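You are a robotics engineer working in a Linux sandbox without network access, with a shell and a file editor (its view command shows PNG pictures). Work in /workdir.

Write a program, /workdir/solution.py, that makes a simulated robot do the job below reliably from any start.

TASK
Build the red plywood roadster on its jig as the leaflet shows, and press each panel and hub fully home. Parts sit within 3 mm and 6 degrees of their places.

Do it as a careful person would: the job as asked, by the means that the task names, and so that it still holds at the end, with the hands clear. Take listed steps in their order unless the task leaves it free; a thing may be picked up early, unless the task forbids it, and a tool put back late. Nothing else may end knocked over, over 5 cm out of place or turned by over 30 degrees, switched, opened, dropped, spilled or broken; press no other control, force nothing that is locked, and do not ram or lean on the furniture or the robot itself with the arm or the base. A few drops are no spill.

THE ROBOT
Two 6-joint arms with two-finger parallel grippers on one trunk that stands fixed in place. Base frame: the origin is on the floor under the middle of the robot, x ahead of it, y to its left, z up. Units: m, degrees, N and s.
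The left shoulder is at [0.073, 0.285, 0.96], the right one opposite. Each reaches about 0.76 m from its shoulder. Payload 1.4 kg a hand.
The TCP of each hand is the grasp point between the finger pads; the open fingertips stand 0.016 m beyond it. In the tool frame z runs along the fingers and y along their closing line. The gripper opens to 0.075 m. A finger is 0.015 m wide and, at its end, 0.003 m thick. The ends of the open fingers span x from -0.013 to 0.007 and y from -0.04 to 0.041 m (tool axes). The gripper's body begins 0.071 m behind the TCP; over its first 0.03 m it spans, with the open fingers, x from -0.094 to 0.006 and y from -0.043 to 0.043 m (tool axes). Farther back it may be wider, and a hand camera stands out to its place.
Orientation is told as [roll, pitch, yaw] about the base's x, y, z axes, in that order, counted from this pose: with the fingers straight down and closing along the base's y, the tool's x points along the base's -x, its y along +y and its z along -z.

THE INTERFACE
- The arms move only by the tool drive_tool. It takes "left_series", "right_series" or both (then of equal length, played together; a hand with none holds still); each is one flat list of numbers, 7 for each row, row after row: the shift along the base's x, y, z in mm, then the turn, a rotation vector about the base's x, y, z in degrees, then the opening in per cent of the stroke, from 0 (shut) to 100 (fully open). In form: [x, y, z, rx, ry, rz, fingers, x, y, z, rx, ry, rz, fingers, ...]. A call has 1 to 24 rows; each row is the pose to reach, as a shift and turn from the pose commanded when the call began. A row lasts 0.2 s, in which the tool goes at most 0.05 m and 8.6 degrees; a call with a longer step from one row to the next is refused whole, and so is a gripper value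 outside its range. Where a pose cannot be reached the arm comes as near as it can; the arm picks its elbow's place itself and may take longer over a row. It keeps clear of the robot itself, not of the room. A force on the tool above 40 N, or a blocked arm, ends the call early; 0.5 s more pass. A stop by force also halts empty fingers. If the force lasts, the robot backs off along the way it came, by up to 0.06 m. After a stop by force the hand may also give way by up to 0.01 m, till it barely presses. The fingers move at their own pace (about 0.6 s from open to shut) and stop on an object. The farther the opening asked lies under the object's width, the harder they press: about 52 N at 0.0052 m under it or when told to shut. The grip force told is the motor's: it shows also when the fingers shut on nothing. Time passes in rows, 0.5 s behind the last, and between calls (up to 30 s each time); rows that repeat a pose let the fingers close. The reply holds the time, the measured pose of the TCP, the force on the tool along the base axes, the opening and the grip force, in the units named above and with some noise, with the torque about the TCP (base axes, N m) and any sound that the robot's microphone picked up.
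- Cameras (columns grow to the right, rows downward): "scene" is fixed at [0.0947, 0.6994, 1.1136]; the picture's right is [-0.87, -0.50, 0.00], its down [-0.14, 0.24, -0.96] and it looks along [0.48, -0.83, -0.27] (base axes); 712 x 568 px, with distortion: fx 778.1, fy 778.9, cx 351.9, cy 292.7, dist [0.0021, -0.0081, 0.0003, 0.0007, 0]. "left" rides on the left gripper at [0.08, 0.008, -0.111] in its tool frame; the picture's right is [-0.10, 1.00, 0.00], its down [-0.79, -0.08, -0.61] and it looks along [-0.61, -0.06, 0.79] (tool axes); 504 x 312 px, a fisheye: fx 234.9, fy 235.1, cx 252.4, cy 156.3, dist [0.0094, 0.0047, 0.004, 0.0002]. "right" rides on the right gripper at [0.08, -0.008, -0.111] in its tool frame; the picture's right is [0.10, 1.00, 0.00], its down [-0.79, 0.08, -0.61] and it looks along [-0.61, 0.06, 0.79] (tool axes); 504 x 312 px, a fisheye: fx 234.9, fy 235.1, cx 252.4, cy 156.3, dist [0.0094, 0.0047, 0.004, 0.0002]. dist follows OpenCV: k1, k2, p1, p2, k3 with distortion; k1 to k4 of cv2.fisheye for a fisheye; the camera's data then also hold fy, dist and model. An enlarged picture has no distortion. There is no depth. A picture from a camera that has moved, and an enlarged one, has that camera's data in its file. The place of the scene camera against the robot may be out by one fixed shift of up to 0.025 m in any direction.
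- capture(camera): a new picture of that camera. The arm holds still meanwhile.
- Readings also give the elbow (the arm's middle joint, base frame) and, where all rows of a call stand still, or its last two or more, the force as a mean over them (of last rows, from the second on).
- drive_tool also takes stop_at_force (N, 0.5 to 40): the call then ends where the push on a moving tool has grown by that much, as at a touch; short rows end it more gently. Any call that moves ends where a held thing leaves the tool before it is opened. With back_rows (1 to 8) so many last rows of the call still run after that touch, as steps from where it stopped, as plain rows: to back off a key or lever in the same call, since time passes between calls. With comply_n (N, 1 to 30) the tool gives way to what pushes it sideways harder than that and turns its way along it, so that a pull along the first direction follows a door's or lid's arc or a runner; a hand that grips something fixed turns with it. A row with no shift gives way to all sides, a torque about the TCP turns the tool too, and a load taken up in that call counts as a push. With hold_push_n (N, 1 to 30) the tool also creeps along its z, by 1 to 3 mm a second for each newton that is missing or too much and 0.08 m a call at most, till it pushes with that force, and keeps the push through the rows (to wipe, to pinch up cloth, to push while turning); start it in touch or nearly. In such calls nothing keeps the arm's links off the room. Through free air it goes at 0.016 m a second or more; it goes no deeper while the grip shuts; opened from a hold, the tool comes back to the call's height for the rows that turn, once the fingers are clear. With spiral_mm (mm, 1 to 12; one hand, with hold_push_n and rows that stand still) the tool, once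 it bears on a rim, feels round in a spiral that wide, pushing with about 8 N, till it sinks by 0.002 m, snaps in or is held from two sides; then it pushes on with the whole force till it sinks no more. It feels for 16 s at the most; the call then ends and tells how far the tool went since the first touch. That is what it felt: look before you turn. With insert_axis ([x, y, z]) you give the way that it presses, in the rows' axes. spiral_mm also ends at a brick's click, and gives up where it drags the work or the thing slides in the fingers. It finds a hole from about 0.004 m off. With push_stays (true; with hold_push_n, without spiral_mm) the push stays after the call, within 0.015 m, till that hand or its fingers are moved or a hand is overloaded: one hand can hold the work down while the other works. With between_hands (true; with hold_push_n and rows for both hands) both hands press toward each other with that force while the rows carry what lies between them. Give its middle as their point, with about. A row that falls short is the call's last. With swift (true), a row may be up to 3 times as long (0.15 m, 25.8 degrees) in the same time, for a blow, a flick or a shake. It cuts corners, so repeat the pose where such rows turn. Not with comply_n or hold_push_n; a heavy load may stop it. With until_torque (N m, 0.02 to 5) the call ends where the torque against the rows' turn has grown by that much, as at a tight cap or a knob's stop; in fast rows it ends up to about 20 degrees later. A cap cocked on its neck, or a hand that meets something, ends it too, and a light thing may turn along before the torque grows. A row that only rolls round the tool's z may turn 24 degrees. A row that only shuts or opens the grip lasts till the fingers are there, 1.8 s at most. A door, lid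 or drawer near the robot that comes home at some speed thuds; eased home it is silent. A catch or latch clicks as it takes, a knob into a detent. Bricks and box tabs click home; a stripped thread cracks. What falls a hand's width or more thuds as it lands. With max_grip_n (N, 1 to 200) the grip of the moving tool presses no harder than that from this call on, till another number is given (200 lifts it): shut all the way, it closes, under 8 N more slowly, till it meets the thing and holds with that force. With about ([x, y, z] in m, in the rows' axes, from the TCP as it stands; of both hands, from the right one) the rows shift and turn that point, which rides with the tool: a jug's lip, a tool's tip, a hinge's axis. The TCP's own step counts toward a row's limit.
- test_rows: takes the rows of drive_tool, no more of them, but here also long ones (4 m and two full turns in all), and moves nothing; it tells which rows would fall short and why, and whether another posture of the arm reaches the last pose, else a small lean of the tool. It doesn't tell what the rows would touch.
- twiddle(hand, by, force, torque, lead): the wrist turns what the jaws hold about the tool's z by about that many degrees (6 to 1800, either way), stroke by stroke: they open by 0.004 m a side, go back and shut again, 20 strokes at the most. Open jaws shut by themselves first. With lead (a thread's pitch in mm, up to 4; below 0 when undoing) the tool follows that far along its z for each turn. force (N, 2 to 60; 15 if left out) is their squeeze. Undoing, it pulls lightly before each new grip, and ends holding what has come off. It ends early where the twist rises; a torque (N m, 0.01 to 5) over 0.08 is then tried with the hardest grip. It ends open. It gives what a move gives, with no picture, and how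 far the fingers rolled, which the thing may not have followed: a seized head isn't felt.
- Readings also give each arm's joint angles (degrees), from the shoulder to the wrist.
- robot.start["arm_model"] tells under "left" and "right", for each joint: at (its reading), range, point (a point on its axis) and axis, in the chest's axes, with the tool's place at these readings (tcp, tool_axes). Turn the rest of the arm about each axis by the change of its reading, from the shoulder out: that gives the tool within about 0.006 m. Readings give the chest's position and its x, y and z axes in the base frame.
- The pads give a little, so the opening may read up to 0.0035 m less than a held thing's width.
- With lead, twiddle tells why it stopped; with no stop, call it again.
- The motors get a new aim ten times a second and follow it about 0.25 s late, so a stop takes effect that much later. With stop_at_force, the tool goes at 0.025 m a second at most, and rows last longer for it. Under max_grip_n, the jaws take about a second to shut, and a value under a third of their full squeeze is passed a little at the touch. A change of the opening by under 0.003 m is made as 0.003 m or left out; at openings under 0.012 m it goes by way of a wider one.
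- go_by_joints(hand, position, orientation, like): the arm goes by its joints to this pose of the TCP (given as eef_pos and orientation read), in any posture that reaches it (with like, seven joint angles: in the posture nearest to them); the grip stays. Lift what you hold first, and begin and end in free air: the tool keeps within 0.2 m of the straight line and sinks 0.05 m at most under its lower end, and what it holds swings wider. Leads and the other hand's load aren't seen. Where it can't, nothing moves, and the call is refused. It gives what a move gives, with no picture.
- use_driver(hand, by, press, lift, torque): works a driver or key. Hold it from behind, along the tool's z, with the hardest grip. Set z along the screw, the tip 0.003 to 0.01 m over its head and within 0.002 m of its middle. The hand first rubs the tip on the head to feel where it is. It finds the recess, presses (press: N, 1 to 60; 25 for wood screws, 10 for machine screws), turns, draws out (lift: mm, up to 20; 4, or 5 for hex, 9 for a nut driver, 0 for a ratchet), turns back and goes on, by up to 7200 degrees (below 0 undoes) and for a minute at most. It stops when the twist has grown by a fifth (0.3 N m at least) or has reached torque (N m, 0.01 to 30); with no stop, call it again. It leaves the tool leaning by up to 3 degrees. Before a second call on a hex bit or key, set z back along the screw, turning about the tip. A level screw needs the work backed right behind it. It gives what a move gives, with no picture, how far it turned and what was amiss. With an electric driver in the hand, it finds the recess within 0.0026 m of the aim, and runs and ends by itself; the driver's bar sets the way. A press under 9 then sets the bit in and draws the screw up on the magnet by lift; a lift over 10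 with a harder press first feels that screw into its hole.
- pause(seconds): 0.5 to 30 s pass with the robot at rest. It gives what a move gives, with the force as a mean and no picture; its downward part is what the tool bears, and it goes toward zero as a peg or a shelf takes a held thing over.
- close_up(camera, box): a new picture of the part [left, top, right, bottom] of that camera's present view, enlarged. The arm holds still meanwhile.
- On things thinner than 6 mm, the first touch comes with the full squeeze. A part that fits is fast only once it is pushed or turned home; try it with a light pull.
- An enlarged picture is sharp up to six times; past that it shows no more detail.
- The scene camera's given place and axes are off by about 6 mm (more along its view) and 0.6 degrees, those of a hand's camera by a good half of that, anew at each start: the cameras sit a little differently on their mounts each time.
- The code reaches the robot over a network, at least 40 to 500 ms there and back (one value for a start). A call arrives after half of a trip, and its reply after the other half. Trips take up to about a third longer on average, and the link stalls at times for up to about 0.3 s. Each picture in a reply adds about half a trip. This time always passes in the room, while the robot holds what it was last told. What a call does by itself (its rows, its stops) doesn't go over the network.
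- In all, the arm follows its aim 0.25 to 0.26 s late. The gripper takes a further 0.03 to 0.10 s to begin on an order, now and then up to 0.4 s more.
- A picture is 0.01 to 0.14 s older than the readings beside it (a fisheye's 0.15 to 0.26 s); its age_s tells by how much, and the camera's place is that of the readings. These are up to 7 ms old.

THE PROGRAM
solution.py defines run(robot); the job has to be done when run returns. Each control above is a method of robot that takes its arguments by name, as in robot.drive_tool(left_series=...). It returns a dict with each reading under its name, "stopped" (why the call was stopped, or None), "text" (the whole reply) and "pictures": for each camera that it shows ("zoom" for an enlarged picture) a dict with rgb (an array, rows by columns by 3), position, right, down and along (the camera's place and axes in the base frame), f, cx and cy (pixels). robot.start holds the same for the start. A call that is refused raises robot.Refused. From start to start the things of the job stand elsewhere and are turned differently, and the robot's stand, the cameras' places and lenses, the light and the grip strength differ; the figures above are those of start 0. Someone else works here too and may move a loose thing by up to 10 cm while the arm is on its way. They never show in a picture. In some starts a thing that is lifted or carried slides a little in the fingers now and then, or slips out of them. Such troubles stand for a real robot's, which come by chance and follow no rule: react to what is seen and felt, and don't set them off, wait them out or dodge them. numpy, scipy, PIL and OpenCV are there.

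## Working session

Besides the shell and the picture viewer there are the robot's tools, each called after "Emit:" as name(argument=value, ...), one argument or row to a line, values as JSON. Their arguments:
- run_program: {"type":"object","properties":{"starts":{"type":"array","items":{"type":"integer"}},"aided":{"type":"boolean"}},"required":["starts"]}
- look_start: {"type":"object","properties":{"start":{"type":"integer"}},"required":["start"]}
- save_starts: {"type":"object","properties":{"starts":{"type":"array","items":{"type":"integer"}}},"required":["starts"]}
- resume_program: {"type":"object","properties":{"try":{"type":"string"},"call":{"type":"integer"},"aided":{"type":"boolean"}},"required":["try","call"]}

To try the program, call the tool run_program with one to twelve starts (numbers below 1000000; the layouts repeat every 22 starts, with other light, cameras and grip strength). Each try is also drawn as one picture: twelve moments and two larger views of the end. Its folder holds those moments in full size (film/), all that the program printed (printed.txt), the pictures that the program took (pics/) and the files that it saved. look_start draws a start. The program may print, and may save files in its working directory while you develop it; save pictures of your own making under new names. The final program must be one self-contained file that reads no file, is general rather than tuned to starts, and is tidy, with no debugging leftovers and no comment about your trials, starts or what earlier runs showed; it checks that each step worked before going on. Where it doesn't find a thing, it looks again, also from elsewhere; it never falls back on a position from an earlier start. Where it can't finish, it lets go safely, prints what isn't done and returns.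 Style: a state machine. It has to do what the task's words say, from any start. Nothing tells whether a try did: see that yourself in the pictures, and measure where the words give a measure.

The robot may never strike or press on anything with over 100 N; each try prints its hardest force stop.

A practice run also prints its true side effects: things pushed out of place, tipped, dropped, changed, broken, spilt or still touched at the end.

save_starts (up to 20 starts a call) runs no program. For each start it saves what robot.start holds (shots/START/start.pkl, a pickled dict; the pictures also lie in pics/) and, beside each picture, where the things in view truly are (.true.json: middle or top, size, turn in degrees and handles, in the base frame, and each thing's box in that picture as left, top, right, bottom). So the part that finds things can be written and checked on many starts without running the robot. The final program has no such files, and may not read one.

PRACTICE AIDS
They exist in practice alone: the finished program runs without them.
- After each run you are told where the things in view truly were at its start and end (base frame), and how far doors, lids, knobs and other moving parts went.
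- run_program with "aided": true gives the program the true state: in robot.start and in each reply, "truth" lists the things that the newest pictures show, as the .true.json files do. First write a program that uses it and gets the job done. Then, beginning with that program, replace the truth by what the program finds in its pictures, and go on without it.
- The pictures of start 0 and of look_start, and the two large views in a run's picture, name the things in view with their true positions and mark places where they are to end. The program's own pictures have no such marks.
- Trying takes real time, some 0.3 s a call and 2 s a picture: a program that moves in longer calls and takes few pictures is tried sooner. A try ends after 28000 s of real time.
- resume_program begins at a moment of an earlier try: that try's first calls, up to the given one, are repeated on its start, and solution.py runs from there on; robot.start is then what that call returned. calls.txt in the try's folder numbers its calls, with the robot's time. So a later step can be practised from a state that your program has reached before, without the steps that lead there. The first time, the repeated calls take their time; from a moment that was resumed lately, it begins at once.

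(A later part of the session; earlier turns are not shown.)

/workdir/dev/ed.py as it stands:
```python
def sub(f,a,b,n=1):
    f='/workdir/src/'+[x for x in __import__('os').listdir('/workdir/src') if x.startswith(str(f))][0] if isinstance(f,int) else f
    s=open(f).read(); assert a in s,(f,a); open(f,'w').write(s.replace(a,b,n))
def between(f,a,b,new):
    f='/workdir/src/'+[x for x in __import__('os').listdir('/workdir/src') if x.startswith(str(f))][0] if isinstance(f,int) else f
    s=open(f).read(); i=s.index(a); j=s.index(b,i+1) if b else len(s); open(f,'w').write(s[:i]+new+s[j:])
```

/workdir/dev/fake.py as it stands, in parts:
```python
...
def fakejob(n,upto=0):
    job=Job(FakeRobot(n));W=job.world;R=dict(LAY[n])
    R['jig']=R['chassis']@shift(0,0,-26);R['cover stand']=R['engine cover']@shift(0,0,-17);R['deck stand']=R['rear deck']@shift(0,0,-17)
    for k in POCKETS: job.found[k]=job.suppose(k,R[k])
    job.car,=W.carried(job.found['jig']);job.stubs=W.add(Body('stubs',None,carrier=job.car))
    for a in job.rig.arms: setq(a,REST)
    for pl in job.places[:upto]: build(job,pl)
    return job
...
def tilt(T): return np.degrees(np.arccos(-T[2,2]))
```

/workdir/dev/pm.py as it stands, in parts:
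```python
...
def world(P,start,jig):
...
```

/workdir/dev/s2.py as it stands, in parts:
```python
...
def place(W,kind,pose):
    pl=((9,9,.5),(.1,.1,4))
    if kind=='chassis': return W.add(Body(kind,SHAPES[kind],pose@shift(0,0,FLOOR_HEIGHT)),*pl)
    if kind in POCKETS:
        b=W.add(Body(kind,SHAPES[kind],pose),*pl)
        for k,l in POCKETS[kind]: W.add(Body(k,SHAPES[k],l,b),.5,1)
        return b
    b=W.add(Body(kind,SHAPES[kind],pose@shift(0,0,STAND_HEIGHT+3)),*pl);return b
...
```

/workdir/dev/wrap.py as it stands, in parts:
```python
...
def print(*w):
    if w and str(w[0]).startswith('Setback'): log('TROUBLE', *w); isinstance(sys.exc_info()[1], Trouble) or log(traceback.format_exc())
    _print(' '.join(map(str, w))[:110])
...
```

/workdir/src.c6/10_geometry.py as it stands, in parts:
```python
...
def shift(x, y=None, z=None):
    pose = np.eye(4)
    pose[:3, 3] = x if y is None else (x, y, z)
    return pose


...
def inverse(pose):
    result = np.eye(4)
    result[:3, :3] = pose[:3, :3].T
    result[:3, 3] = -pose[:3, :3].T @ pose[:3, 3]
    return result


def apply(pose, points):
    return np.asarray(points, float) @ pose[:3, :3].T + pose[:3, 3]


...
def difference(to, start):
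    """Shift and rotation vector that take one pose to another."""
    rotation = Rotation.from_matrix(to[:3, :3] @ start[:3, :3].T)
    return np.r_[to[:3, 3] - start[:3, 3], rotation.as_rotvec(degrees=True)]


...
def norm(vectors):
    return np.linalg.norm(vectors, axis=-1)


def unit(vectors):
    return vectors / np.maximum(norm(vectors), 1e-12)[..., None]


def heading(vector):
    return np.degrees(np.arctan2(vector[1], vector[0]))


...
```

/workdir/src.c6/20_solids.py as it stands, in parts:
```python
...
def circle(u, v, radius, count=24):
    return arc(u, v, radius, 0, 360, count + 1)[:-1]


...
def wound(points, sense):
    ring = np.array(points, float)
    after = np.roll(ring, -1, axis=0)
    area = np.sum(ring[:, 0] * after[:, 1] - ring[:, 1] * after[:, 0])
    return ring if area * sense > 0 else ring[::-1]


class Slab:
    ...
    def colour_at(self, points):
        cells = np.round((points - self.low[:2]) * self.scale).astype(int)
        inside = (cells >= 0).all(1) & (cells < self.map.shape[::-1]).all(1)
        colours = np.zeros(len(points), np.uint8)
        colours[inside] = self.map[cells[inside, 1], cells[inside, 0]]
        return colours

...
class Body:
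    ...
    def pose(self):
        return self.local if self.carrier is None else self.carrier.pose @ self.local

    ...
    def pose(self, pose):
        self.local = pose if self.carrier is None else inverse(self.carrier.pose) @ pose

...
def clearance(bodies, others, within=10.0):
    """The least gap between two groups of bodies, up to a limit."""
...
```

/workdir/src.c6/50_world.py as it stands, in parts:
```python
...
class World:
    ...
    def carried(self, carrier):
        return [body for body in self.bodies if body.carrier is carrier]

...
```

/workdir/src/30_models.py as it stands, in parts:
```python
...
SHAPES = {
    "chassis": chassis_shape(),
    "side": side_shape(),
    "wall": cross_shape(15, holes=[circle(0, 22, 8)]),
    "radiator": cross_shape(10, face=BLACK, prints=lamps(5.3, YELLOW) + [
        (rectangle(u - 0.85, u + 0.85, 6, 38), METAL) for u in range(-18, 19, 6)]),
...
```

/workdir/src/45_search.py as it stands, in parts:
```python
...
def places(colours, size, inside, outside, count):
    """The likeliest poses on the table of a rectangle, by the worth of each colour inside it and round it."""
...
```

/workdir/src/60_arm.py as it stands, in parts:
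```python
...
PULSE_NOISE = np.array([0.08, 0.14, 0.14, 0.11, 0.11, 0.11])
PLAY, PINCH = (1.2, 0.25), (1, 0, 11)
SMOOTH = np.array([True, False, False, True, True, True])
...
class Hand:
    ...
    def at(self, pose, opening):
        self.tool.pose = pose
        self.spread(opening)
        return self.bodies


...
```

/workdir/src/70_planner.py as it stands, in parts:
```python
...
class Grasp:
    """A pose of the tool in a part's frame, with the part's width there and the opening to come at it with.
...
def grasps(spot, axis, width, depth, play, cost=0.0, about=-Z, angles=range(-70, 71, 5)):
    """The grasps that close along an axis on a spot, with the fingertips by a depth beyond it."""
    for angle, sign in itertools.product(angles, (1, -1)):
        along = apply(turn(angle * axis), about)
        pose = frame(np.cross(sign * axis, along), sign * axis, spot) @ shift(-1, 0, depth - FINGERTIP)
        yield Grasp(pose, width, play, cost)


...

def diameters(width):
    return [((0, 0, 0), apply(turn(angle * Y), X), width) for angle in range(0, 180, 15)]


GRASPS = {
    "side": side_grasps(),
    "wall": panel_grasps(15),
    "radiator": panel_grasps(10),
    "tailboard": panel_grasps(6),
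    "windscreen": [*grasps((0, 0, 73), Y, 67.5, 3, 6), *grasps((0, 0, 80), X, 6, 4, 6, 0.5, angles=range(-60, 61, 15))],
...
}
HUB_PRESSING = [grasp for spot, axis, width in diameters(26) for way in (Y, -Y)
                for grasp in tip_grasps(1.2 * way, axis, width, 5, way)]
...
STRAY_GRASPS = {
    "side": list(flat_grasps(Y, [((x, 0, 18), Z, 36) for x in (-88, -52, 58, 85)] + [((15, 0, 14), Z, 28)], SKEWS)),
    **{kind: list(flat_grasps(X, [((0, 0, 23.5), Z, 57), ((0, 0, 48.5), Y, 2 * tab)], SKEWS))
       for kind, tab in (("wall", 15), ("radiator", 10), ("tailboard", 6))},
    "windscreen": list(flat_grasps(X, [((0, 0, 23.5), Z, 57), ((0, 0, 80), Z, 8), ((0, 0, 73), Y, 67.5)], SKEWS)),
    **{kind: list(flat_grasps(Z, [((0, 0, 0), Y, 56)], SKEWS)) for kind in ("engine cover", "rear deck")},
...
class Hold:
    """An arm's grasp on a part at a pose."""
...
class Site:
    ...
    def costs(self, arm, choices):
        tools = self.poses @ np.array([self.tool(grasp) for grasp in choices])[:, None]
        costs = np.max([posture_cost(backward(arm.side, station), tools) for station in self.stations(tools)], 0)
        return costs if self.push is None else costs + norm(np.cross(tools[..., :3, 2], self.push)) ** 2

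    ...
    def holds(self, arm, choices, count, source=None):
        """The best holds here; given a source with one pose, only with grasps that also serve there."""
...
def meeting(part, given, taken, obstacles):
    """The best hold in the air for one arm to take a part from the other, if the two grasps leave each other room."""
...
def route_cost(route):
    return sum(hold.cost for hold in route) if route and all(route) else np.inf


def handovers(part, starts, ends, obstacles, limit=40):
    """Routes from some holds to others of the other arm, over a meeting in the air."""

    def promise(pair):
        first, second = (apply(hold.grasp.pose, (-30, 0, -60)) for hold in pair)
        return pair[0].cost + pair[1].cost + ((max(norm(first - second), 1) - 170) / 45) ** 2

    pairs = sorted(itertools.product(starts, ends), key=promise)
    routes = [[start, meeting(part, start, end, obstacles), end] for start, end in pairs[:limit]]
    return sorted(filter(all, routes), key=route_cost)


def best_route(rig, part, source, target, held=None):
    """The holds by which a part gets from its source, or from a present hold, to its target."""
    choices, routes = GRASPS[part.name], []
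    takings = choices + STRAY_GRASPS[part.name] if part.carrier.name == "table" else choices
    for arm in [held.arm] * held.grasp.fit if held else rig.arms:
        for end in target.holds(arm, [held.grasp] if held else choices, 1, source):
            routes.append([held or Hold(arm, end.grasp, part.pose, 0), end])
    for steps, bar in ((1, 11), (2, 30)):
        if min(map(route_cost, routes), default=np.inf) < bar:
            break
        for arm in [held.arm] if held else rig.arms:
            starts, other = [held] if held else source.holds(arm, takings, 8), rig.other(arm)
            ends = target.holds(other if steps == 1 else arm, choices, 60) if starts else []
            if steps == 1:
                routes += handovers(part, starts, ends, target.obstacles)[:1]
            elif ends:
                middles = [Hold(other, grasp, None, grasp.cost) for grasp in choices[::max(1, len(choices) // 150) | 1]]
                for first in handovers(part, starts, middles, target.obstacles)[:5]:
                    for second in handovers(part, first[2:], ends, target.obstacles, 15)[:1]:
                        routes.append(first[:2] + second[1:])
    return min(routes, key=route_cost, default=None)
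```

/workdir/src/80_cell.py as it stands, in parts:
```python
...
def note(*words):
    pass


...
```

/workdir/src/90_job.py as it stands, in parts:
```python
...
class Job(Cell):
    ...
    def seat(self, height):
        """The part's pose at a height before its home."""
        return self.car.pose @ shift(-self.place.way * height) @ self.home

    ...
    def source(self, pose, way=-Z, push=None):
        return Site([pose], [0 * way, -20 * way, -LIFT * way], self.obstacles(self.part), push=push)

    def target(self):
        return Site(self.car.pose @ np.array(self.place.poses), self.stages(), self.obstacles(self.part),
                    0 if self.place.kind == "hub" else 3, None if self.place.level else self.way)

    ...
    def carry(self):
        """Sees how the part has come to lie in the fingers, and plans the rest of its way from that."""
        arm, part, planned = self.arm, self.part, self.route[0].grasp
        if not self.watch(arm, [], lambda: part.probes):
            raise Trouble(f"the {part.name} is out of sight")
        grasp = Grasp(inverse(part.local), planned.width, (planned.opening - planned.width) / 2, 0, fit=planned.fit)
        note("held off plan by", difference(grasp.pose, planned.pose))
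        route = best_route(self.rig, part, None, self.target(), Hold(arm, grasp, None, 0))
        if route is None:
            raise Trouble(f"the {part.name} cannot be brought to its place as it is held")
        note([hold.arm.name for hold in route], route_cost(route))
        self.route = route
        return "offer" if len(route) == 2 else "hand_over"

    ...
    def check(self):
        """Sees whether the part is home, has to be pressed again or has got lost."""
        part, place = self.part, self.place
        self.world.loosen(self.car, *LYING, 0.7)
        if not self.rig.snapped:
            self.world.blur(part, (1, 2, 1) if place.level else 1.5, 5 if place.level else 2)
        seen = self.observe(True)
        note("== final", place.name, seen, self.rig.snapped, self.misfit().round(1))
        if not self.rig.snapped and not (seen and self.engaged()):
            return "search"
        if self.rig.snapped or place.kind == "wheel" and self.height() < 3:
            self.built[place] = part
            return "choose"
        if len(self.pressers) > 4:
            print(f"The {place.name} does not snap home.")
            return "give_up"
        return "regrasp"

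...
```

```bash
cd /workdir; cat dev/ed.py dev/fake.py dev/lib.py dev/sum.sh; sed -i 's/^PLAY, PINCH = (1.2, 0.25), (1, 0, 11)/PLAY, PINCH = (1.2, 0.25), np.array([1.0, 0.0, 11.0])/' src/60_arm.py; cd dev; (python3 sim.py 0 1 2 3 4 > /tmp/a.txt 2>&1 & python3 sim.py 5 6 7 8 9 > /tmp/b.txt 2>&1; wait); cat /tmp/a.txt /tmp/b.txt | cut -c1-200
```

```text
def sub(f,a,b,n=1):
    f='/workdir/src/'+[x for x in __import__('os').listdir('/workdir/src') if x.startswith(str(f))][0] if isinstance(f,int) else f
    s=open(f).read(); assert a in s,(f,a); open(f,'w').write(s.replace(a,b,n))
def between(f,a,b,new):
    f='/workdir/src/'+[x for x in __import__('os').listdir('/workdir/src') if x.startswith(str(f))][0] if isinstance(f,int) else f
    s=open(f).read(); i=s.index(a); j=s.index(b,i+1) if b else len(s); open(f,'w').write(s[:i]+new+s[j:])
from lib import *
LAY=pickle.load(open('/workdir/dev/layouts.pkl','rb'))
class FakeRobot:
    def __init__(s,n): s.start=pickle.load(open(f'/workdir/shots/{n}/start.pkl','rb'))
def fakejob(n,upto=0):
    job=Job(FakeRobot(n));W=job.world;R=dict(LAY[n])
    R['jig']=R['chassis']@shift(0,0,-26);R['cover stand']=R['engine cover']@shift(0,0,-17);R['deck stand']=R['rear deck']@shift(0,0,-17)
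    for k in POCKETS: job.found[k]=job.suppose(k,R[k])
    job.car,=W.carried(job.found['jig']);job.stubs=W.add(Body('stubs',None,carrier=job.car))
    for a in job.rig.arms: setq(a,REST)
    for pl in job.places[:upto]: build(job,pl)
    return job
def setq(a,q):
    a.joints=a.aim=q;a.in_step=True;a.linkage.read(q,forward(a.side,q))
    for limb,pose in zip(a.limbs,links(a.side,q)[2:]): limb.local=pose
def build(job,pl,p=None):
    p=p or [p for h in job.found.values() for p in job.world.carried(h) if p.name==pl.kind][0];p.carrier=job.stubs if pl.level else job.car;p.local=pl.poses[0];job.built[pl]=p;return p
def tilt(T): return np.degrees(np.arccos(-T[2,2]))
# loads the src files for offline work
import sys,json,os,glob,pickle,time
sys.path.insert(0,'/workdir/dev')
from mont import mont
UPTO=os.environ.get('UPTO','99')
for _f in sorted(glob.glob('/workdir/src/*.py')):
    if os.path.basename(_f)[:2]<=UPTO: exec(compile(open(_f).read(),_f,'exec'))
np.set_printoptions(precision=2,suppress=True,linewidth=170)
def ld(f):
    c=json.load(open(f[:-4]+'.json'))
    for k in ('position','right','down','along'): c[k]=np.array(c[k])
    c['rgb']=cv2.imread(f)[:,:,::-1].copy();return c
def campose(c):
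    U,_,Vt=np.linalg.svd(np.array([c['right'],c['down'],c['along']]).T)
    T=np.eye(4);T[:3,:3]=U@Vt;T[:3,3]=np.array(c['position'])*1000;return T
def mkview(f,cam=None):
    c=ld(f);v=View(c,cam or Body('cam',None,campose(c)));v.raw=c['rgb'];return v
def overlay(view,scene,bodies,sc=2,col=(0,255,255),raw=None):
    im=cv2.resize(np.ascontiguousarray((view.raw if raw is None else raw)[:,:,::-1]).astype('u1'),None,fx=sc,fy=sc,interpolation=cv2.INTER_CUBIC)
    o=view.camera.pose[:3,3]
    if not bodies: return im
    pts=np.vstack([apply(b.pose,b.shape.points) for b in bodies]);px=view.project(pts);k=view.shows(px,0)
    pts,px=pts[k],px[k];k=cast(scene,o,unit(pts-o))[0]>norm(pts-o)-.4
    for u,v in px[k]: cv2.circle(im,(int(((u+.5)*sc-.5)*16),int(((v+.5)*sc-.5)*16)),9,col,-1,cv2.LINE_AA,4)
    return im
def truth(s):
    th={}
    for cam in ('scene','left','right'):
        for t in json.load(open(f'/workdir/shots/{s}/pics/000_{cam}.true.json'))['things']: th[(t['name'],tuple(t['centre']))]=t
    return list(th.values())
def racks(s):
    th=truth(s);g=lambda n:[t for t in th if n in t['name']];c=lambda n:np.mean([t['centre'] for t in g(n)],0)*1000
    o={}
    o['side rack']=shift(*c('body side')[:2],740)@turn([0,0,g('body side')[0]['yaw']+180])
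    o['panel rack']=shift(*c('cross wall')[:2],740)@turn([0,0,g('cross wall')[0]['yaw']+90])
    o['wheel rack']=shift(*c('road wheel')[:2],740)@turn([0,0,g('road wheel')[0]['yaw']+90])@shift(-21,0,0)
    o['engine cover']=shift(c('engine'))@turn([0,0,g('engine')[0]['yaw']+90])
    o['rear deck']=shift(c('rear deck'))@turn([0,0,g('rear deck')[0]['yaw']+90])
    return o

class _U(pickle.Unpickler):
    def persistent_load(s,p): return None if p[0] in ('robot','none') else SHAPES[p[1]] if p[0]=='shape' else globals()[p[1]]
def ck(f): return _U(open(f,'rb')).load()
#!/bin/bash
# compact summary of runs: pushes per part, troubles
for r in "$@"; do echo "## $r"; python3 - $r <<'P'
import sys,re
out='';
for l in open(sys.argv[1]+'/log.txt'):
    if not l.strip(): continue
    n=l.split()[0][1:];b=l.split('] ',1)[-1].strip()
    if b.startswith('== push '): w=b.split();out+=' %s%s'%(w[2],'*' if w[3]=='True' else '') if w[3]=='True' else '.'
    elif re.match(r"== [a-z ]+ [\d.]+ \[",b) and 'hub' not in b.split()[2:3] and not b.startswith(('== hold','== press')): out+='\n%5s %s %s'%(n,re.match(r"== ([a-z ]+) [\d.]+",b).group(0)[3:],''.join(x[0] for x in re.findall(r"'(\w+)'",b)))
    elif b.startswith('swept'): out+='~'
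    elif b.startswith('STATE press_'): out+=' ['+b.split()[1][6:]+']'
    elif b.startswith('== final'): m=re.search(r'(True|False) (True|False) (.*)',b); out+=' =>'+('' if m.group(1)=='True' else 'UNSEEN')+re.sub(r'\s+',' ',m.group(3))
    elif b.startswith('TROUBLE') or 'Error' in b or 'Trouble:' in b: out+='\n      !! %s %s\n'%(n,b[:130])
    elif b.startswith('!!') and 'thud' in b: out+=' THUD@'+n
print(out.strip('\n'))
P
done
layout 0 [508. -51.]
Setback in choose: the rear left hub is out of reach
rear left hub survey ['    pixels = view.project(points)', '             ^^^^^^^^^^^^', "AttributeError: 'NoneType' object has no attribute 'project'"]
    22s
layout 1 [508. 100.]
    left side choose | == left side 9.9 ['left', 'left']
    right side choose | == right side 21.5 ['left', 'right', 'right']
Setback in choose: the rear left hub is out of reach
rear left hub survey ['    pixels = view.project(points)', '             ^^^^^^^^^^^^', "AttributeError: 'NoneType' object has no attribute 'project'"]
    25s
layout 2 [558. 100.]
    left side choose | == left side 20.2 ['left', 'right', 'right']
    left side hand_over |   travel right 129.4 0.0
    left side hand_over |   travel left 13.1 4.9
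    right side choose | == right side 19.1 ['left', 'right', 'right']
Setback in choose: the rear deck is out of reach
rear deck search ['    self.view, self.origin, self.stride = view, view.camera.pose[:3, 3], 1 if view.bend is not None else 2', '                                                ^^^^^^^^^^^', "Attribut
    9s
layout 3 [ 458. -101.]
Setback in choose: the rear left hub is out of reach
rear left hub survey ['    pixels = view.project(points)', '             ^^^^^^^^^^^^', "AttributeError: 'NoneType' object has no attribute 'project'"]
    20s
layout 4 [509.  98.]
    front wall offer |   travel left 5.9 21.1
Setback in choose: the rear left hub is out of reach
rear left hub survey ['    pixels = view.project(points)', '             ^^^^^^^^^^^^', "AttributeError: 'NoneType' object has no attribute 'project'"]
    25s
layout 5 [508. -99.]
Setback in choose: the rear left hub is out of reach
rear left hub survey ['    pixels = view.project(points)', '             ^^^^^^^^^^^^', "AttributeError: 'NoneType' object has no attribute 'project'"]
    22s
layout 6 [558.  -1.]
    left side choose | == left side 17.9 ['left', 'right', 'right']
    right side choose | == right side 20.3 ['left', 'right', 'right']
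    rear deck choose | == rear deck 11.4 ['right', 'right']
Setback in choose: the rear left hub is out of reach
rear left hub survey ['    pixels = view.project(points)', '             ^^^^^^^^^^^^', "AttributeError: 'NoneType' object has no attribute 'project'"]
    30s
layout 7 [558.   0.]
    left side choose | == left side 21.8 ['left', 'right', 'right']
    right side choose | == right side 23.1 ['left', 'right', 'left', 'left']
    rear left wheel choose | == rear left wheel 10.4 ['left', 'left']
Setback in choose: the rear left hub is out of reach
rear left hub survey ['    pixels = view.project(points)', '             ^^^^^^^^^^^^', "AttributeError: 'NoneType' object has no attribute 'project'"]
    32s
layout 8 [ 508. -100.]
Setback in choose: the rear left hub is out of reach
rear left hub survey ['    pixels = view.project(points)', '             ^^^^^^^^^^^^', "AttributeError: 'NoneType' object has no attribute 'project'"]
    25s
layout 9 [509.  99.]
    left side choose | == left side 20.6 ['left', 'right', 'right']
    right side choose | == right side 21.8 ['left', 'right', 'right']
    rear deck choose | == rear deck 12.3 ['right', 'right']
    engine cover choose | == engine cover 11.9 ['left', 'left']
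Setback in choose: the rear left hub is out of reach
rear left hub survey ['    pixels = view.project(points)', '             ^^^^^^^^^^^^', "AttributeError: 'NoneType' object has no attribute 'project'"]
    29s
```

```bash
cd /workdir/dev; cat > t5.py <<'E'
from fake import *
job=fakejob(0,13);job.place=job.places[13]
for p in job.world.carried(job.found['wheel rack']):
    job.part=p;s=job.source(p.pose);t=job.target()
    for a in job.rig.arms: print(p.name,a.name,[round(h.cost,1) for h in s.holds(a,GRASPS['hub'],3)],[round(h.cost,1) for h in t.holds(a,GRASPS['hub'],3)],len(t.gaps),max(t.gaps.values(),default=0))
E
python3 t5.py; diff <(grep -n -A12 "def stages\|def target" ../src.c6/90_job.py) <(grep -n -A12 "def stages\|def target" ../src/90_job.py) | head -60; grep -n "hub" ../src.c6/70_planner.py
```

```text
hub left [] [np.float64(4.8), np.float64(4.8), np.float64(4.8)] 40 0.48039562034082417
hub right [np.float64(1.2), np.float64(1.3), np.float64(1.3)] [np.float64(5.2), np.float64(5.2), np.float64(5.2)] 79 0.48039562034082417
hub left [np.float64(3.5), np.float64(3.6), np.float64(3.6)] [np.float64(4.8), np.float64(4.8), np.float64(4.8)] 40 0.48039562034082417
hub right [np.float64(1.3), np.float64(1.3), np.float64(1.3)] [np.float64(5.2), np.float64(5.2), np.float64(5.2)] 79 0.48039562034082417
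hub left [np.float64(2.8), np.float64(2.9), np.float64(3.0)] [np.float64(4.8), np.float64(4.8), np.float64(4.8)] 40 0.48039562034082417
hub right [np.float64(1.2), np.float64(1.3), np.float64(1.3)] [np.float64(5.2), np.float64(5.2), np.float64(5.2)] 79 0.48039562034082417
hub left [np.float64(1.9), np.float64(2.2), np.float64(2.4)] [np.float64(4.8), np.float64(4.8), np.float64(4.8)] 40 0.48039562034082417
hub right [np.float64(1.2), np.float64(1.3), np.float64(1.3)] [np.float64(5.2), np.float64(5.2), np.float64(5.2)] 79 0.48039562034082417
1,18c1,21
< 42:    def stages(self):
< 43-        """Offsets from home: where the part is let go, where it is lined up, and where it arrives over the car."""
< 44-        before = -self.way * (self.place.entry + HOVER)
< 45-        return [-self.way * self.place.loose, before, before + (60 * Z - 6 * self.way if self.place.level else 35 * Z)]
< 46-
< 47:    def target(self):
< 48-        return Site(self.car.pose @ np.array(self.place.poses), self.stages(), self.obstacles(self.part),
< 49-                    0 if self.place.kind == "hub" else 3, None if self.place.level else self.way)
< 50-
< 51-    def begin(self):
< 52-        self.survey()
< 53-        self.car, = self.world.carried(self.found["jig"])
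< 54-        self.stubs = self.world.add(Body("stubs", None, carrier=self.car))
< 55-        self.stock = [part for holder in self.found.values() for part in self.world.carried(holder)]
< 56-        self.stock.remove(self.car)
< 57-        for kind, body in self.found.items():
< 58-            report(kind, body.pose[:3, 3].round(), round(heading(body.pose[:, 0]), 1))
< 59-        return "choose"
---
> 60:    def stages(self):
> 61-        """Offsets from home: where the part is let go, where it is lined up, and where it arrives over the car."""
> 62-        before = -self.way * (self.place.entry + HOVER)
> 63-        return [-self.way * self.place.loose, before, before + (60 * Z - 6 * self.way if self.place.level else 35 * Z)]
> 64-
> 65-    def source(self, pose, way=-Z, push=None):
> 66-        return Site([pose], [0 * way, -20 * way, -LIFT * way], self.obstacles(self.part), push=push)
> 67-
> 68:    def target(self):
> 69-        return Site(self.car.pose @ np.array(self.place.poses), self.stages(), self.obstacles(self.part),
> 70-                    0 if self.place.kind == "hub" else 3, None if self.place.level else self.way)
> 71-
> 72-    # Looking
> 73-
> 74-    def watch(self, arm, landmarks, points, wide=False):
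> 75-        """Looks at the part and the landmarks near it from the hand and from aside. Tells whether the part was seen."""
> 76-        seen = False
> 77-        for eye, focus in [(arm, None)] * wide + [(self.rig.overseer, points), (arm, points)]:
> 78-            view = eye.view(focus and focus())
> 79-            seen |= [self.follow(view, body) for body in [*landmarks, self.part]][-1]
> 80-        return seen
34:            + [Place(f"{name} hub", "hub", (x, side * 54, AXLE_HEIGHT), -side * Y, [(8.5, X)], 5.6, [Z], 2)
100:    "hub": list(rim_grasps(9.5, 3.5, range(-60, 61, 5))),
```

```bash
cd /workdir/dev; sed -i 's/\[(8.5, X)\], 5.6, \[Z\], 2)/[(8.5, X)], 7.5, [Z], 2)/' ../src/70_planner.py; python3 t5.py | sed 's/np.float64//g' | head -3
```

```text
hub left [] [] 55 0.16987298107790139
hub right [(1.2), (1.3), (1.3)] [] 109 0.16987298107790139
hub left [(3.5), (3.6), (3.6)] [] 55 0.16987298107790139
```

```bash
cd /workdir/dev; cat > t5.py <<'E'
from fake import *
job=fakejob(0,13);job.place=job.places[13]
job.part=job.world.carried(job.found['wheel rack'])[0]
a=job.rig.arms[0];t=job.target()
for loose in (5.6,6.5,7.5,12.5):
  for g in [g for g in GRASPS['hub'] if 1][:50:6]:
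    tool=shift(-job.way*loose)@t.poses[0]@g.pose
    b=a.ghost.at(tool,6)
    print(loose,tool[:3,2],tool[:3,0],[(o.name,round(float(c),1)) for o in t.obstacles if (c:=clearance(b,[o],6))<6])
E
python3 t5.py | sed 's/np.float64//g'
```

```text
5.6 [ 0.87 -0.   -0.5 ] [-0.5   0.   -0.87] [('chassis', -1.7), ('wall', 4.7), ('windscreen', -14.9), ('wheel', 0.5), ('wheel', 5.9)]
5.6 [ 0.71 -0.   -0.71] [-0.71  0.   -0.71] [('chassis', -1.2), ('wall', 5.0), ('windscreen', 3.1), ('wheel', 0.8)]
5.6 [ 0.5  -0.   -0.87] [-0.87  0.   -0.5 ] [('chassis', -0.8), ('wheel', 1.1)]
5.6 [ 0.26 -0.   -0.97] [-0.97  0.   -0.26] [('chassis', 0.4), ('wheel', 1.2)]
5.6 [ 0.  0. -1.] [-1.  0.  0.] [('chassis', 1.0), ('wheel', 1.3)]
5.6 [-0.26  0.   -0.97] [-0.97  0.    0.26] [('chassis', 0.5), ('wheel', 1.2)]
5.6 [-0.5   0.   -0.87] [-0.87  0.    0.5 ] [('chassis', -0.4), ('tailboard', 4.5), ('wheel', 1.1)]
5.6 [-0.71  0.   -0.71] [-0.71  0.    0.71] [('chassis', -1.5), ('side', 5.9), ('tailboard', 2.6), ('wheel', 0.8)]
5.6 [-0.87  0.   -0.5 ] [-0.5   0.    0.87] [('table', -6.6), ('chassis', -1.6), ('side', 3.6), ('tailboard', 1.8), ('wheel', 0.5)]
6.5 [ 0.87 -0.   -0.5 ] [-0.5   0.   -0.87] [('chassis', -1.7), ('wall', 5.5), ('windscreen', -14.9), ('wheel', 1.4)]
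6.5 [ 0.71 -0.   -0.71] [-0.71  0.   -0.71] [('chassis', -1.2), ('wall', 5.9), ('windscreen', 3.1), ('wheel', 1.7)]
6.5 [ 0.5  -0.   -0.87] [-0.87  0.   -0.5 ] [('chassis', -0.8), ('wheel', 2.0)]
6.5 [ 0.26 -0.   -0.97] [-0.97  0.   -0.26] [('chassis', 0.4), ('wheel', 2.1)]
6.5 [ 0.  0. -1.] [-1.  0.  0.] [('chassis', 1.0), ('wheel', 2.2)]
6.5 [-0.26  0.   -0.97] [-0.97  0.    0.26] [('chassis', 0.4), ('wheel', 2.1)]
6.5 [-0.5   0.   -0.87] [-0.87  0.    0.5 ] [('chassis', -0.4), ('tailboard', 5.3), ('wheel', 2.0)]
6.5 [-0.71  0.   -0.71] [-0.71  0.    0.71] [('chassis', -1.5), ('tailboard', 3.5), ('wheel', 1.7)]
6.5 [-0.87  0.   -0.5 ] [-0.5   0.    0.87] [('table', -6.6), ('chassis', -1.6), ('side', 4.4), ('tailboard', 2.6), ('wheel', 1.4)]
7.5 [ 0.87 -0.   -0.5 ] [-0.5   0.   -0.87] [('chassis', -1.7), ('windscreen', -14.9), ('wheel', 2.4)]
7.5 [ 0.71 -0.   -0.71] [-0.71  0.   -0.71] [('chassis', -1.2), ('windscreen', 3.1), ('wheel', 2.7)]
7.5 [ 0.5  -0.   -0.87] [-0.87  0.   -0.5 ] [('chassis', -0.8), ('wheel', 2.9)]
7.5 [ 0.26 -0.   -0.97] [-0.97  0.   -0.26] [('chassis', 0.1), ('wheel', 3.1)]
7.5 [ 0.  0. -1.] [-1.  0.  0.] [('chassis', 1.0), ('wheel', 3.2)]
7.5 [-0.26  0.   -0.97] [-0.97  0.    0.26] [('chassis', 0.1), ('wheel', 3.1)]
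7.5 [-0.5   0.   -0.87] [-0.87  0.    0.5 ] [('chassis', -0.4), ('wheel', 2.9)]
7.5 [-0.71  0.   -0.71] [-0.71  0.    0.71] [('chassis', -1.5), ('tailboard', 4.4), ('wheel', 2.7)]
7.5 [-0.87  0.   -0.5 ] [-0.5   0.    0.87] [('table', -6.6), ('chassis', -1.6), ('side', 5.3), ('tailboard', 3.5), ('wheel', 2.4)]
12.5 [ 0.87 -0.   -0.5 ] [-0.5   0.   -0.87] [('chassis', 2.0), ('windscreen', -11.3)]
12.5 [ 0.71 -0.   -0.71] [-0.71  0.   -0.71] [('chassis', 2.3), ('windscreen', 3.4)]
12.5 [ 0.5  -0.   -0.87] [-0.87  0.   -0.5 ] [('chassis', 2.3)]
12.5 [ 0.26 -0.   -0.97] [-0.97  0.   -0.26] [('chassis', 2.4)]
12.5 [ 0.  0. -1.] [-1.  0.  0.] [('chassis', 2.6)]
12.5 [-0.26  0.   -0.97] [-0.97  0.    0.26] [('chassis', 2.4)]
12.5 [-0.5   0.   -0.87] [-0.87  0.    0.5 ] [('chassis', 2.3)]
12.5 [-0.71  0.   -0.71] [-0.71  0.    0.71] [('chassis', 2.3)]
12.5 [-0.87  0.   -0.5 ] [-0.5   0.    0.87] [('table', -6.6), ('chassis', 2.0)]
```

```bash
cd /workdir/dev; sed -i 's/\[(8.5, X)\], 7.5, \[Z\], 2)/[(8.5, X)], 5.6, [Z], 2)/' ../src/70_planner.py; python3 - <<'E'
from ed import *
sub(90,'''        grasp = Grasp(inverse(part.local), planned.width, (planned.opening - planned.width) / 2, 0, fit=planned.fit)
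        note("held off plan by", difference(grasp.pose, planned.pose))
        route = best_route(self.rig, part, None, self.target(), Hold(arm, grasp, None, 0))
        if route is None:
''','''        grasp = Grasp(inverse(part.local), planned.width, (planned.opening - planned.width) / 2, 0, fit=planned.fit)
        note("held off plan by", difference(grasp.pose, planned.pose))
        route = best_route(self.rig, part, None, self.target(), Hold(arm, grasp, None, 0))
        slip = difference(grasp.pose @ shift(PINCH), planned.pose @ shift(PINCH))
        if norm(slip[:3]) < 2.5 and norm(slip[3:]) < 8:
            route = min(route, self.route, key=lambda way: route_cost(way) + 2 * (way is self.route))
        if route is None:
''')
sub(90,'''            self.built[place] = part
''','''            self.built[place], part.pose = part, self.seat(0)
''')
E
(python3 sim.py 0 1 2 3 4 10 11 12 13 14 > /tmp/a.txt 2>&1 & python3 sim.py 5 6 7 8 9 15 16 17 18 19 > /tmp/b.txt 2>&1; wait); cat /tmp/a.txt /tmp/b.txt | cut -c1-130
```

```text
layout 0 [508. -51.]
The roadster is built.
    31s
layout 1 [508. 100.]
    left side choose | == left side 9.9 ['left', 'left']
    right side choose | == right side 21.5 ['left', 'right', 'right']
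The roadster is built.
    33s
layout 2 [558. 100.]
    left side choose | == left side 20.2 ['left', 'right', 'right']
    left side hand_over |   travel right 129.4 0.0
    left side hand_over |   travel left 13.1 4.9
    right side choose | == right side 19.1 ['left', 'right', 'right']
Setback in choose: the rear deck is out of reach
rear deck search ['    self.view, self.origin, self.stride = view, view.camera.pose[:3, 3], 1 if view.bend is not None else 2', ' 
    9s
layout 3 [ 458. -101.]
The roadster is built.
    29s
layout 4 [509.  98.]
    front wall offer |   travel left 5.9 21.1
The roadster is built.
    30s
layout 10 [507.  -0.]
    right side choose | == right side 14.5 ['left', 'right', 'right']
    rear wall offer |   travel left 5.5 21.5
    front wall offer |   travel left 4.1 22.9
The roadster is built.
    34s
layout 11 [458. -50.]
The roadster is built.
    35s
layout 12 [508.   1.]
    right side choose | == right side 13.8 ['right', 'right']
Setback in choose: the tailboard is out of reach
tailboard survey ['    pixels = view.project(points)', '             ^^^^^^^^^^^^', "AttributeError: 'NoneType' object has no attr
    8s
layout 13 [508. 100.]
    left side choose | == left side 20.7 ['left', 'right', 'right']
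    right side choose | == right side 21.8 ['left', 'right', 'right']
    rear deck choose | == rear deck 37.8 ['right', 'left', 'right', 'right']
    engine cover choose | == engine cover 12.6 ['left', 'left']
The roadster is built.
    43s
layout 14 [508.  48.]
    right side choose | == right side 20.7 ['left', 'right', 'right']
    right side hand_over |   travel right 7.5 14.8
The roadster is built.
    39s
layout 5 [508. -99.]
The roadster is built.
    30s
layout 6 [558.  -1.]
    left side choose | == left side 17.9 ['left', 'right', 'right']
    right side choose | == right side 20.3 ['left', 'right', 'right']
    rear deck choose | == rear deck 11.4 ['right', 'right']
The roadster is built.
    39s
layout 7 [558.   0.]
    left side choose | == left side 21.8 ['left', 'right', 'right']
    right side choose | == right side 23.1 ['left', 'right', 'left', 'left']
    rear left wheel choose | == rear left wheel 10.4 ['left', 'left']
The roadster is built.
    41s
layout 8 [ 508. -100.]
The roadster is built.
    27s
layout 9 [509.  99.]
    left side choose | == left side 20.6 ['left', 'right', 'right']
    right side choose | == right side 21.8 ['left', 'right', 'right']
    rear deck choose | == rear deck 12.3 ['right', 'right']
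    engine cover choose | == engine cover 11.9 ['left', 'left']
The roadster is built.
    38s
layout 15 [508. 100.]
    left side choose | == left side 9.8 ['left', 'left']
    right side choose | == right side 20.5 ['left', 'right', 'right']
    rear deck choose | == rear deck 14.5 ['right', 'right']
The roadster is built.
    38s
layout 16 [508. -99.]
    left side choose | == left side 16.8 ['left', 'right', 'right']
    left side hand_over |   travel right 4.6 12.0
    right side choose | == right side 26.2 ['left', 'right', 'left', 'left']
The roadster is built.
    36s
layout 17 [458.  48.]
    front wall offer |   travel left 12.7 14.3
The roadster is built.
    35s
layout 18 [558.  -1.]
    left side choose | == left side 20.2 ['left', 'right', 'right']
    right side choose | == right side 21.4 ['left', 'right', 'right']
The roadster is built.
    41s
layout 19 [ 558. -101.]
    left side choose | == left side 21.9 ['left', 'right', 'right']
    right side choose | == right side 26.9 ['left', 'right', 'left', 'left']
    engine cover choose | == engine cover 9.6 ['right', 'right']
The roadster is built.
    40s
```

```bash
cd /workdir/dev; cat > t5.py <<'E'
from fake import *
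n,k=int(sys.argv[1]),int(sys.argv[2])
job=fakejob(n,k);job.place=job.places[k]
print({k:(v.pose[:2,3].round(),round(heading(v.pose[:,0]))) for k,v in job.found.items()})
for p in [p for h in job.found.values() for p in job.world.carried(h) if p.name==job.place.kind]:
    job.part=p;s=job.source(p.pose);t=job.target();print(p.name,p.pose[:3,3],heading(p.pose[:,0]))
    ch=GRASPS[p.name]
    for a in job.rig.arms:
        f=lambda hs:[(round(float(h.cost),1),h.grasp.width,round(tilt(h.pose@h.grasp.pose))) for h in hs]
        print(a.name,'reach',np.isfinite(s.costs(a,ch)).sum(),np.isfinite(t.costs(a,ch)).sum(),'src',f(s.holds(a,ch,4)),'tgt',f(t.holds(a,ch,4)))
    t0=time.time();r=best_route(job.rig,p,s,t);print(r and [(h.arm.name,round(float(h.cost),1)) for h in r],time.time()-t0)
E
python3 t5.py 12 4| sed 's/np.float64//g;s/array//g';python3 t5.py 2 6| sed 's/np.float64//g;s/array//g'; python3 t5.py 13 6| sed 's/np.float64//g;s/array//g'
```

```text
{'jig': (([508.,   1.]), 0), 'cover stand': (([ 604., -158.]), -8), 'deck stand': (([ 604., -327.]), 3), 'side rack': (([575., 190.]), -1), 'panel rack': (([406., 308.]), 3), 'wheel rack': (([ 439., -201.]), 2)}
tailboard [370.17 256.08 752.  ] 3.0000000000000004
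left reach 30 6 src [(1.2, 12, 5), (1.3, 12, 0), (1.3, 12, 10), (1.4, 12, 5)] tgt [(3.2, 12, 50), (3.2, 12, 45), (3.6, 12, 55), (4.2, 12, 60)]
right reach 4 6 src [(3.8, 6, 45), (4.1, 6, 60), (5.9, 12, 70), (7.1, 12, 65)] tgt [(3.2, 12, 50), (3.2, 12, 45), (3.6, 12, 55), (4.2, 12, 60)]
None 0.24509334564208984
{'jig': (([558., 100.]), 0), 'cover stand': (([671., -82.]), -37), 'deck stand': (([ 740., -218.]), -23), 'side rack': (([670., 362.]), 6), 'panel rack': (([479., 412.]), 1), 'wheel rack': (([ 479., -139.]), -6)}
rear deck [ 740. -218.  757.] -23.0
left reach 0 80 src [] tgt [(2.6, 56, 40), (2.7, 56, 45), (3.0, 56, 50), (3.2, 56, 55)]
right reach 32 20 src [(5.2, 56, 55), (7.4, 56, 55), (8.1, 56, 55), (8.5, 56, 50)] tgt []
None 0.20526719093322754
{'jig': (([508., 100.]), 0), 'cover stand': (([654., -19.]), -34), 'deck stand': (([ 610., -114.]), 3), 'side rack': (([660., 379.]), -4), 'panel rack': (([446., 331.]), -1), 'wheel rack': (([ 437., -114.]), 7)}
rear deck [ 610. -114.  757.] 3.0000000000000004
left reach 22 100 src [] tgt [(2.1, 56, 35), (2.1, 56, 30), (2.2, 56, 40), (2.5, 56, 45)]
right reach 97 40 src [(1.9, 56, 30), (2.7, 56, 35), (3.1, 56, 35), (3.2, 56, 30)] tgt [(4.6, 56, 60), (5.5, 56, 55), (5.9, 56, 60), (6.0, 56, 55)]
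[('right', 1.9), ('left', 15.1), ('right', 14.9), ('right', 6.0)] 0.8980851173400879
```

```bash
cd /workdir/dev; python3 - <<'E'
from ed import *
sub(70,'''def diameters(width):''','''def edge_grasps(slab):
    """Grasps across the thickness all round a part, to pass it on by."""
    hull = wound(cv2.convexHull(slab.rings[0].astype(np.float32))[:, 0], 1)
    for start, run in zip(hull, np.roll(hull, -1, axis=0) - hull):
        inward, count = unit(run[::-1] * (-1, 1)), int(norm(run) / 25 + 0.55)
        for spot in start + 6 * inward + (np.arange(count)[:, None] + 0.5) / max(count, 1) * run:
            if slab.colour_at(spot + np.array(circle(0, 0, 3.5, 6))).all():
                spot, about = apply(slab.pose, (*spot, 0)), slab.pose[:3, :2] @ inward
                for grasp in grasps(spot, slab.pose[:3, 2], 6, 4, 6, about=about, angles=(-30, 0, 30)):
                    yield Grasp(grasp.pose, 6, 6, 0.5 + norm(spot - (0, 0, 20)) / 50, fit=False)


def diameters(width):''')
sub(70,'''HUB_PRESSING =''','''PASSING = {kind: list(edge_grasps(SHAPES[kind].slabs[0])) or choices[::9] for kind, choices in GRASPS.items()}
HUB_PRESSING =''')
between(70,'def best_route',None,'''def best_route(rig, part, source, target, held=None):
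    """The holds by which a part gets from its source, or from a present hold, to its target."""
    choices, passing, routes = GRASPS[part.name], PASSING[part.name], []
    for arm in [held.arm] * held.grasp.fit if held else rig.arms:
        for end in target.holds(arm, [held.grasp] if held else choices, 1, source):
            routes.append([held or Hold(arm, end.grasp, part.pose, 0), end])
    if min(map(route_cost, routes), default=np.inf) > 12:
        takings = choices + passing + STRAY_GRASPS[part.name] * (part.carrier.name == "table")
        ends = {arm: target.holds(arm, choices, 60) for arm in rig.arms}
        begun = [[held]] if held else [[hold] for arm in rig.arms for hold in source.holds(arm, takings, 8)]
        for count in (1, 2, 3):
            routes += handovers(part, begun, ends, target.obstacles)[:1]
            if count == 3 or min(map(route_cost, routes), default=np.inf) < 10 + 10 * count:
                break
            middles = {arm: [Hold(arm, grasp, None, grasp.cost) for grasp in passing] for arm in rig.arms}
            begun = handovers(part, begun, middles, target.obstacles, 60)
    best = min(routes, key=route_cost, default=None)
    return best and best[:1] + [hold for hold in best[1:] if hold.pose is not None]
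''')
between(70,'def handovers','def best_route','''def handovers(part, routes, holds, obstacles, limit=40):
    """Routes that go on from some others to holds of the other arm, over a meeting in the air."""

    def promise(option):
        route, hold = option
        first, second = (apply(end.grasp.pose, (-30, 0, -60)) for end in (route[-1], hold))
        return route_cost(route) + hold.cost + (min(norm(first - second) - 170, 30) / 30) ** 2

    longer = []
    for arm in holds:
        options = itertools.product([route for route in routes if route[-1].arm is not arm], holds[arm])
        longer += [[*route, meeting(part, route[-1], hold, obstacles), hold]
                   for route, hold in sorted(options, key=promise)[:limit]]
    return sorted(filter(all, longer), key=route_cost)


''')
E
cat > t6.py <<'E'
from fake import *
print({k:len(v) for k,v in PASSING.items()})
for n,k in [(12,4),(2,6),(13,6),(2,0),(2,1),(7,0),(7,1),(16,0),(16,1),(19,0),(19,1),(10,1),(12,1),(1,1),(15,6)]:
  job=fakejob(n,k);job.place=job.places[k]
  for p in [p for h in job.found.values() for p in job.world.carried(h) if p.name==job.place.kind]:
    job.part=p;s=job.source(p.pose);t=job.target()
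    t0=time.time();r=best_route(job.rig,p,s,t);print(n,p.name,r and [(h.arm.name[0],round(float(h.cost),1),round(h.grasp.width),h.grasp.pose[:3,3].round().astype(int).tolist()) for h in r],round(time.time()-t0,1))
E
python3 t6.py
```

```text
{'side': 84, 'wall': 36, 'radiator': 24, 'tailboard': 18, 'windscreen': 30, 'engine cover': 36, 'rear deck': 48, 'wheel': 62, 'hub': 67}
12 tailboard [('r', 3.8, 6, [0, -7, 51]), ('l', 9.6, 6, [0, -25, -5]), ('r', 12.1, 12, [-10, 0, 57]), ('r', 3.6, 12, [-10, 0, 57])] 3.2
2 rear deck [('r', 5.2, 56, [-10, 0, 8]), ('l', 13.7, 6, [42, 16, 0]), ('r', 8.7, 6, [-31, 32, 0]), ('l', 14.0, 56, [5, 0, 10]), ('l', 2.6, 56, [5, 0, 10])] 1.4
13 rear deck [('r', 1.9, 56, [7, 0, 11]), ('l', 12.4, 6, [43, 15, 0]), ('r', 14.0, 56, [2, 0, 7]), ('r', 4.6, 56, [2, 0, 7])] 2.2
2 side [('l', 5.1, 51, [74, -5, 40]), ('r', 7.9, 61, [-70, -8, 37]), ('r', 7.2, 61, [-70, -8, 37])] 1.6
2 side [('l', 4.1, 54, [16, -8, 37]), ('r', 12.9, 6, [-91, 0, 34]), ('r', 5.9, 6, [-91, 0, 34])] 1.8
2 side [('l', 5.4, 51, [74, -7, 38]), ('r', 9.3, 6, [-58, 0, 35]), ('r', 4.4, 6, [-58, 0, 35])] 1.0
7 side [('l', 4.1, 16, [-25, -6, 39]), ('r', 13.5, 6, [24, 0, -5]), ('l', 13.9, 6, [-7, 0, 31]), ('l', 3.0, 6, [-7, 0, 31])] 2.8
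7 side [('l', 4.2, 54, [16, -8, 37]), ('r', 12.9, 6, [-91, 0, 34]), ('r', 4.6, 6, [-91, 0, 34])] 1.8
7 side [('l', 4.2, 54, [16, -8, 37]), ('r', 12.9, 6, [-91, 0, 34]), ('r', 4.5, 6, [-91, 0, 34])] 1.9
16 side [('l', 5.0, 51, [74, -5, 40]), ('r', 8.2, 6, [-86, 0, 36]), ('r', 3.6, 6, [-86, 0, 36])] 0.9
16 side [('l', 3.8, 54, [16, -5, 40]), ('r', 13.7, 6, [-91, 0, 34]), ('r', 4.7, 6, [-91, 0, 34])] 1.9
16 side [('l', 4.0, 16, [-25, -7, 38]), ('r', 14.9, 6, [-2, 0, -5]), ('l', 13.4, 6, [-32, 0, 33]), ('l', 4.2, 6, [-32, 0, 33])] 2.8
19 side [('l', 4.4, 16, [-25, -8, 37]), ('r', 12.4, 6, [24, 0, -5]), ('l', 13.3, 6, [-32, 0, 33]), ('l', 3.9, 6, [-32, 0, 33])] 2.7
19 side [('l', 4.5, 54, [16, -8, 37]), ('r', 12.9, 6, [-91, 0, 34]), ('r', 4.5, 6, [-91, 0, 34])] 1.7
19 side [('l', 4.5, 54, [16, -8, 37]), ('r', 12.9, 6, [-91, 0, 34]), ('r', 4.5, 6, [-91, 0, 34])] 1.7
10 side [('l', 2.9, 6, [6, 0, 32]), ('r', 7.7, 6, [-89, 0, 35]), ('r', 3.9, 6, [-89, 0, 35])] 1.0
12 side [('r', 0.0, 51, [74, -9, 36]), ('r', 13.8, 51, [74, -9, 36])] 1.4
1 side [('l', 3.7, 54, [16, -5, 40]), ('r', 12.1, 6, [-92, 0, 33]), ('r', 5.7, 6, [-92, 0, 33])] 2.0
15 rear deck [('r', 0.0, 56, [-10, 0, 8]), ('r', 14.5, 56, [-10, 0, 8])] 0.4
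```

```bash
cd /workdir/dev; (python3 sim.py 2 12 13 1 > /tmp/a.txt 2>&1 & python3 sim.py 7 16 19 17 > /tmp/b.txt 2>&1; wait); cat /tmp/a.txt /tmp/b.txt | cut -c1-130
```

```text
layout 2 [558. 100.]
    left side choose | == left side 20.2 ['left', 'right', 'right']
    left side hand_over |   travel right 129.4 0.0
    left side hand_over |   travel left 13.1 4.9
    right side choose | == right side 19.1 ['left', 'right', 'right']
    rear deck choose | == rear deck 44.3 ['right', 'left', 'right', 'left', 'left']
    rear deck hand_over |   travel left 186.5 0.0
The roadster is built.
    39s
layout 12 [508.   1.]
    right side choose | == right side 13.8 ['right', 'right']
    tailboard choose | == tailboard 29.1 ['right', 'left', 'right', 'right']
The roadster is built.
    45s
layout 13 [508. 100.]
    left side choose | == left side 20.7 ['left', 'right', 'right']
    right side choose | == right side 21.8 ['left', 'right', 'right']
    rear deck choose | == rear deck 32.8 ['right', 'left', 'right', 'right']
    engine cover choose | == engine cover 12.6 ['left', 'left']
The roadster is built.
    49s
layout 1 [508. 100.]
    left side choose | == left side 9.9 ['left', 'left']
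    right side choose | == right side 21.5 ['left', 'right', 'right']
The roadster is built.
    37s
layout 7 [558.   0.]
    left side choose | == left side 21.8 ['left', 'right', 'right']
    right side choose | == right side 34.6 ['left', 'right', 'left', 'left']
    rear left wheel choose | == rear left wheel 10.4 ['left', 'left']
The roadster is built.
    42s
layout 16 [508. -99.]
    left side choose | == left side 16.8 ['left', 'right', 'right']
    left side hand_over |   travel right 4.6 12.0
    right side choose | == right side 36.5 ['left', 'right', 'left', 'left']
The roadster is built.
    39s
layout 19 [ 558. -101.]
    left side choose | == left side 21.9 ['left', 'right', 'right']
    right side choose | == right side 34.2 ['left', 'right', 'left', 'left']
    right side hand_over |   travel right 157.4 0.0
    engine cover choose | == engine cover 9.6 ['right', 'right']
The roadster is built.
    45s
layout 17 [458.  48.]
    front wall offer |   travel left 12.7 14.3
The roadster is built.
    35s
```

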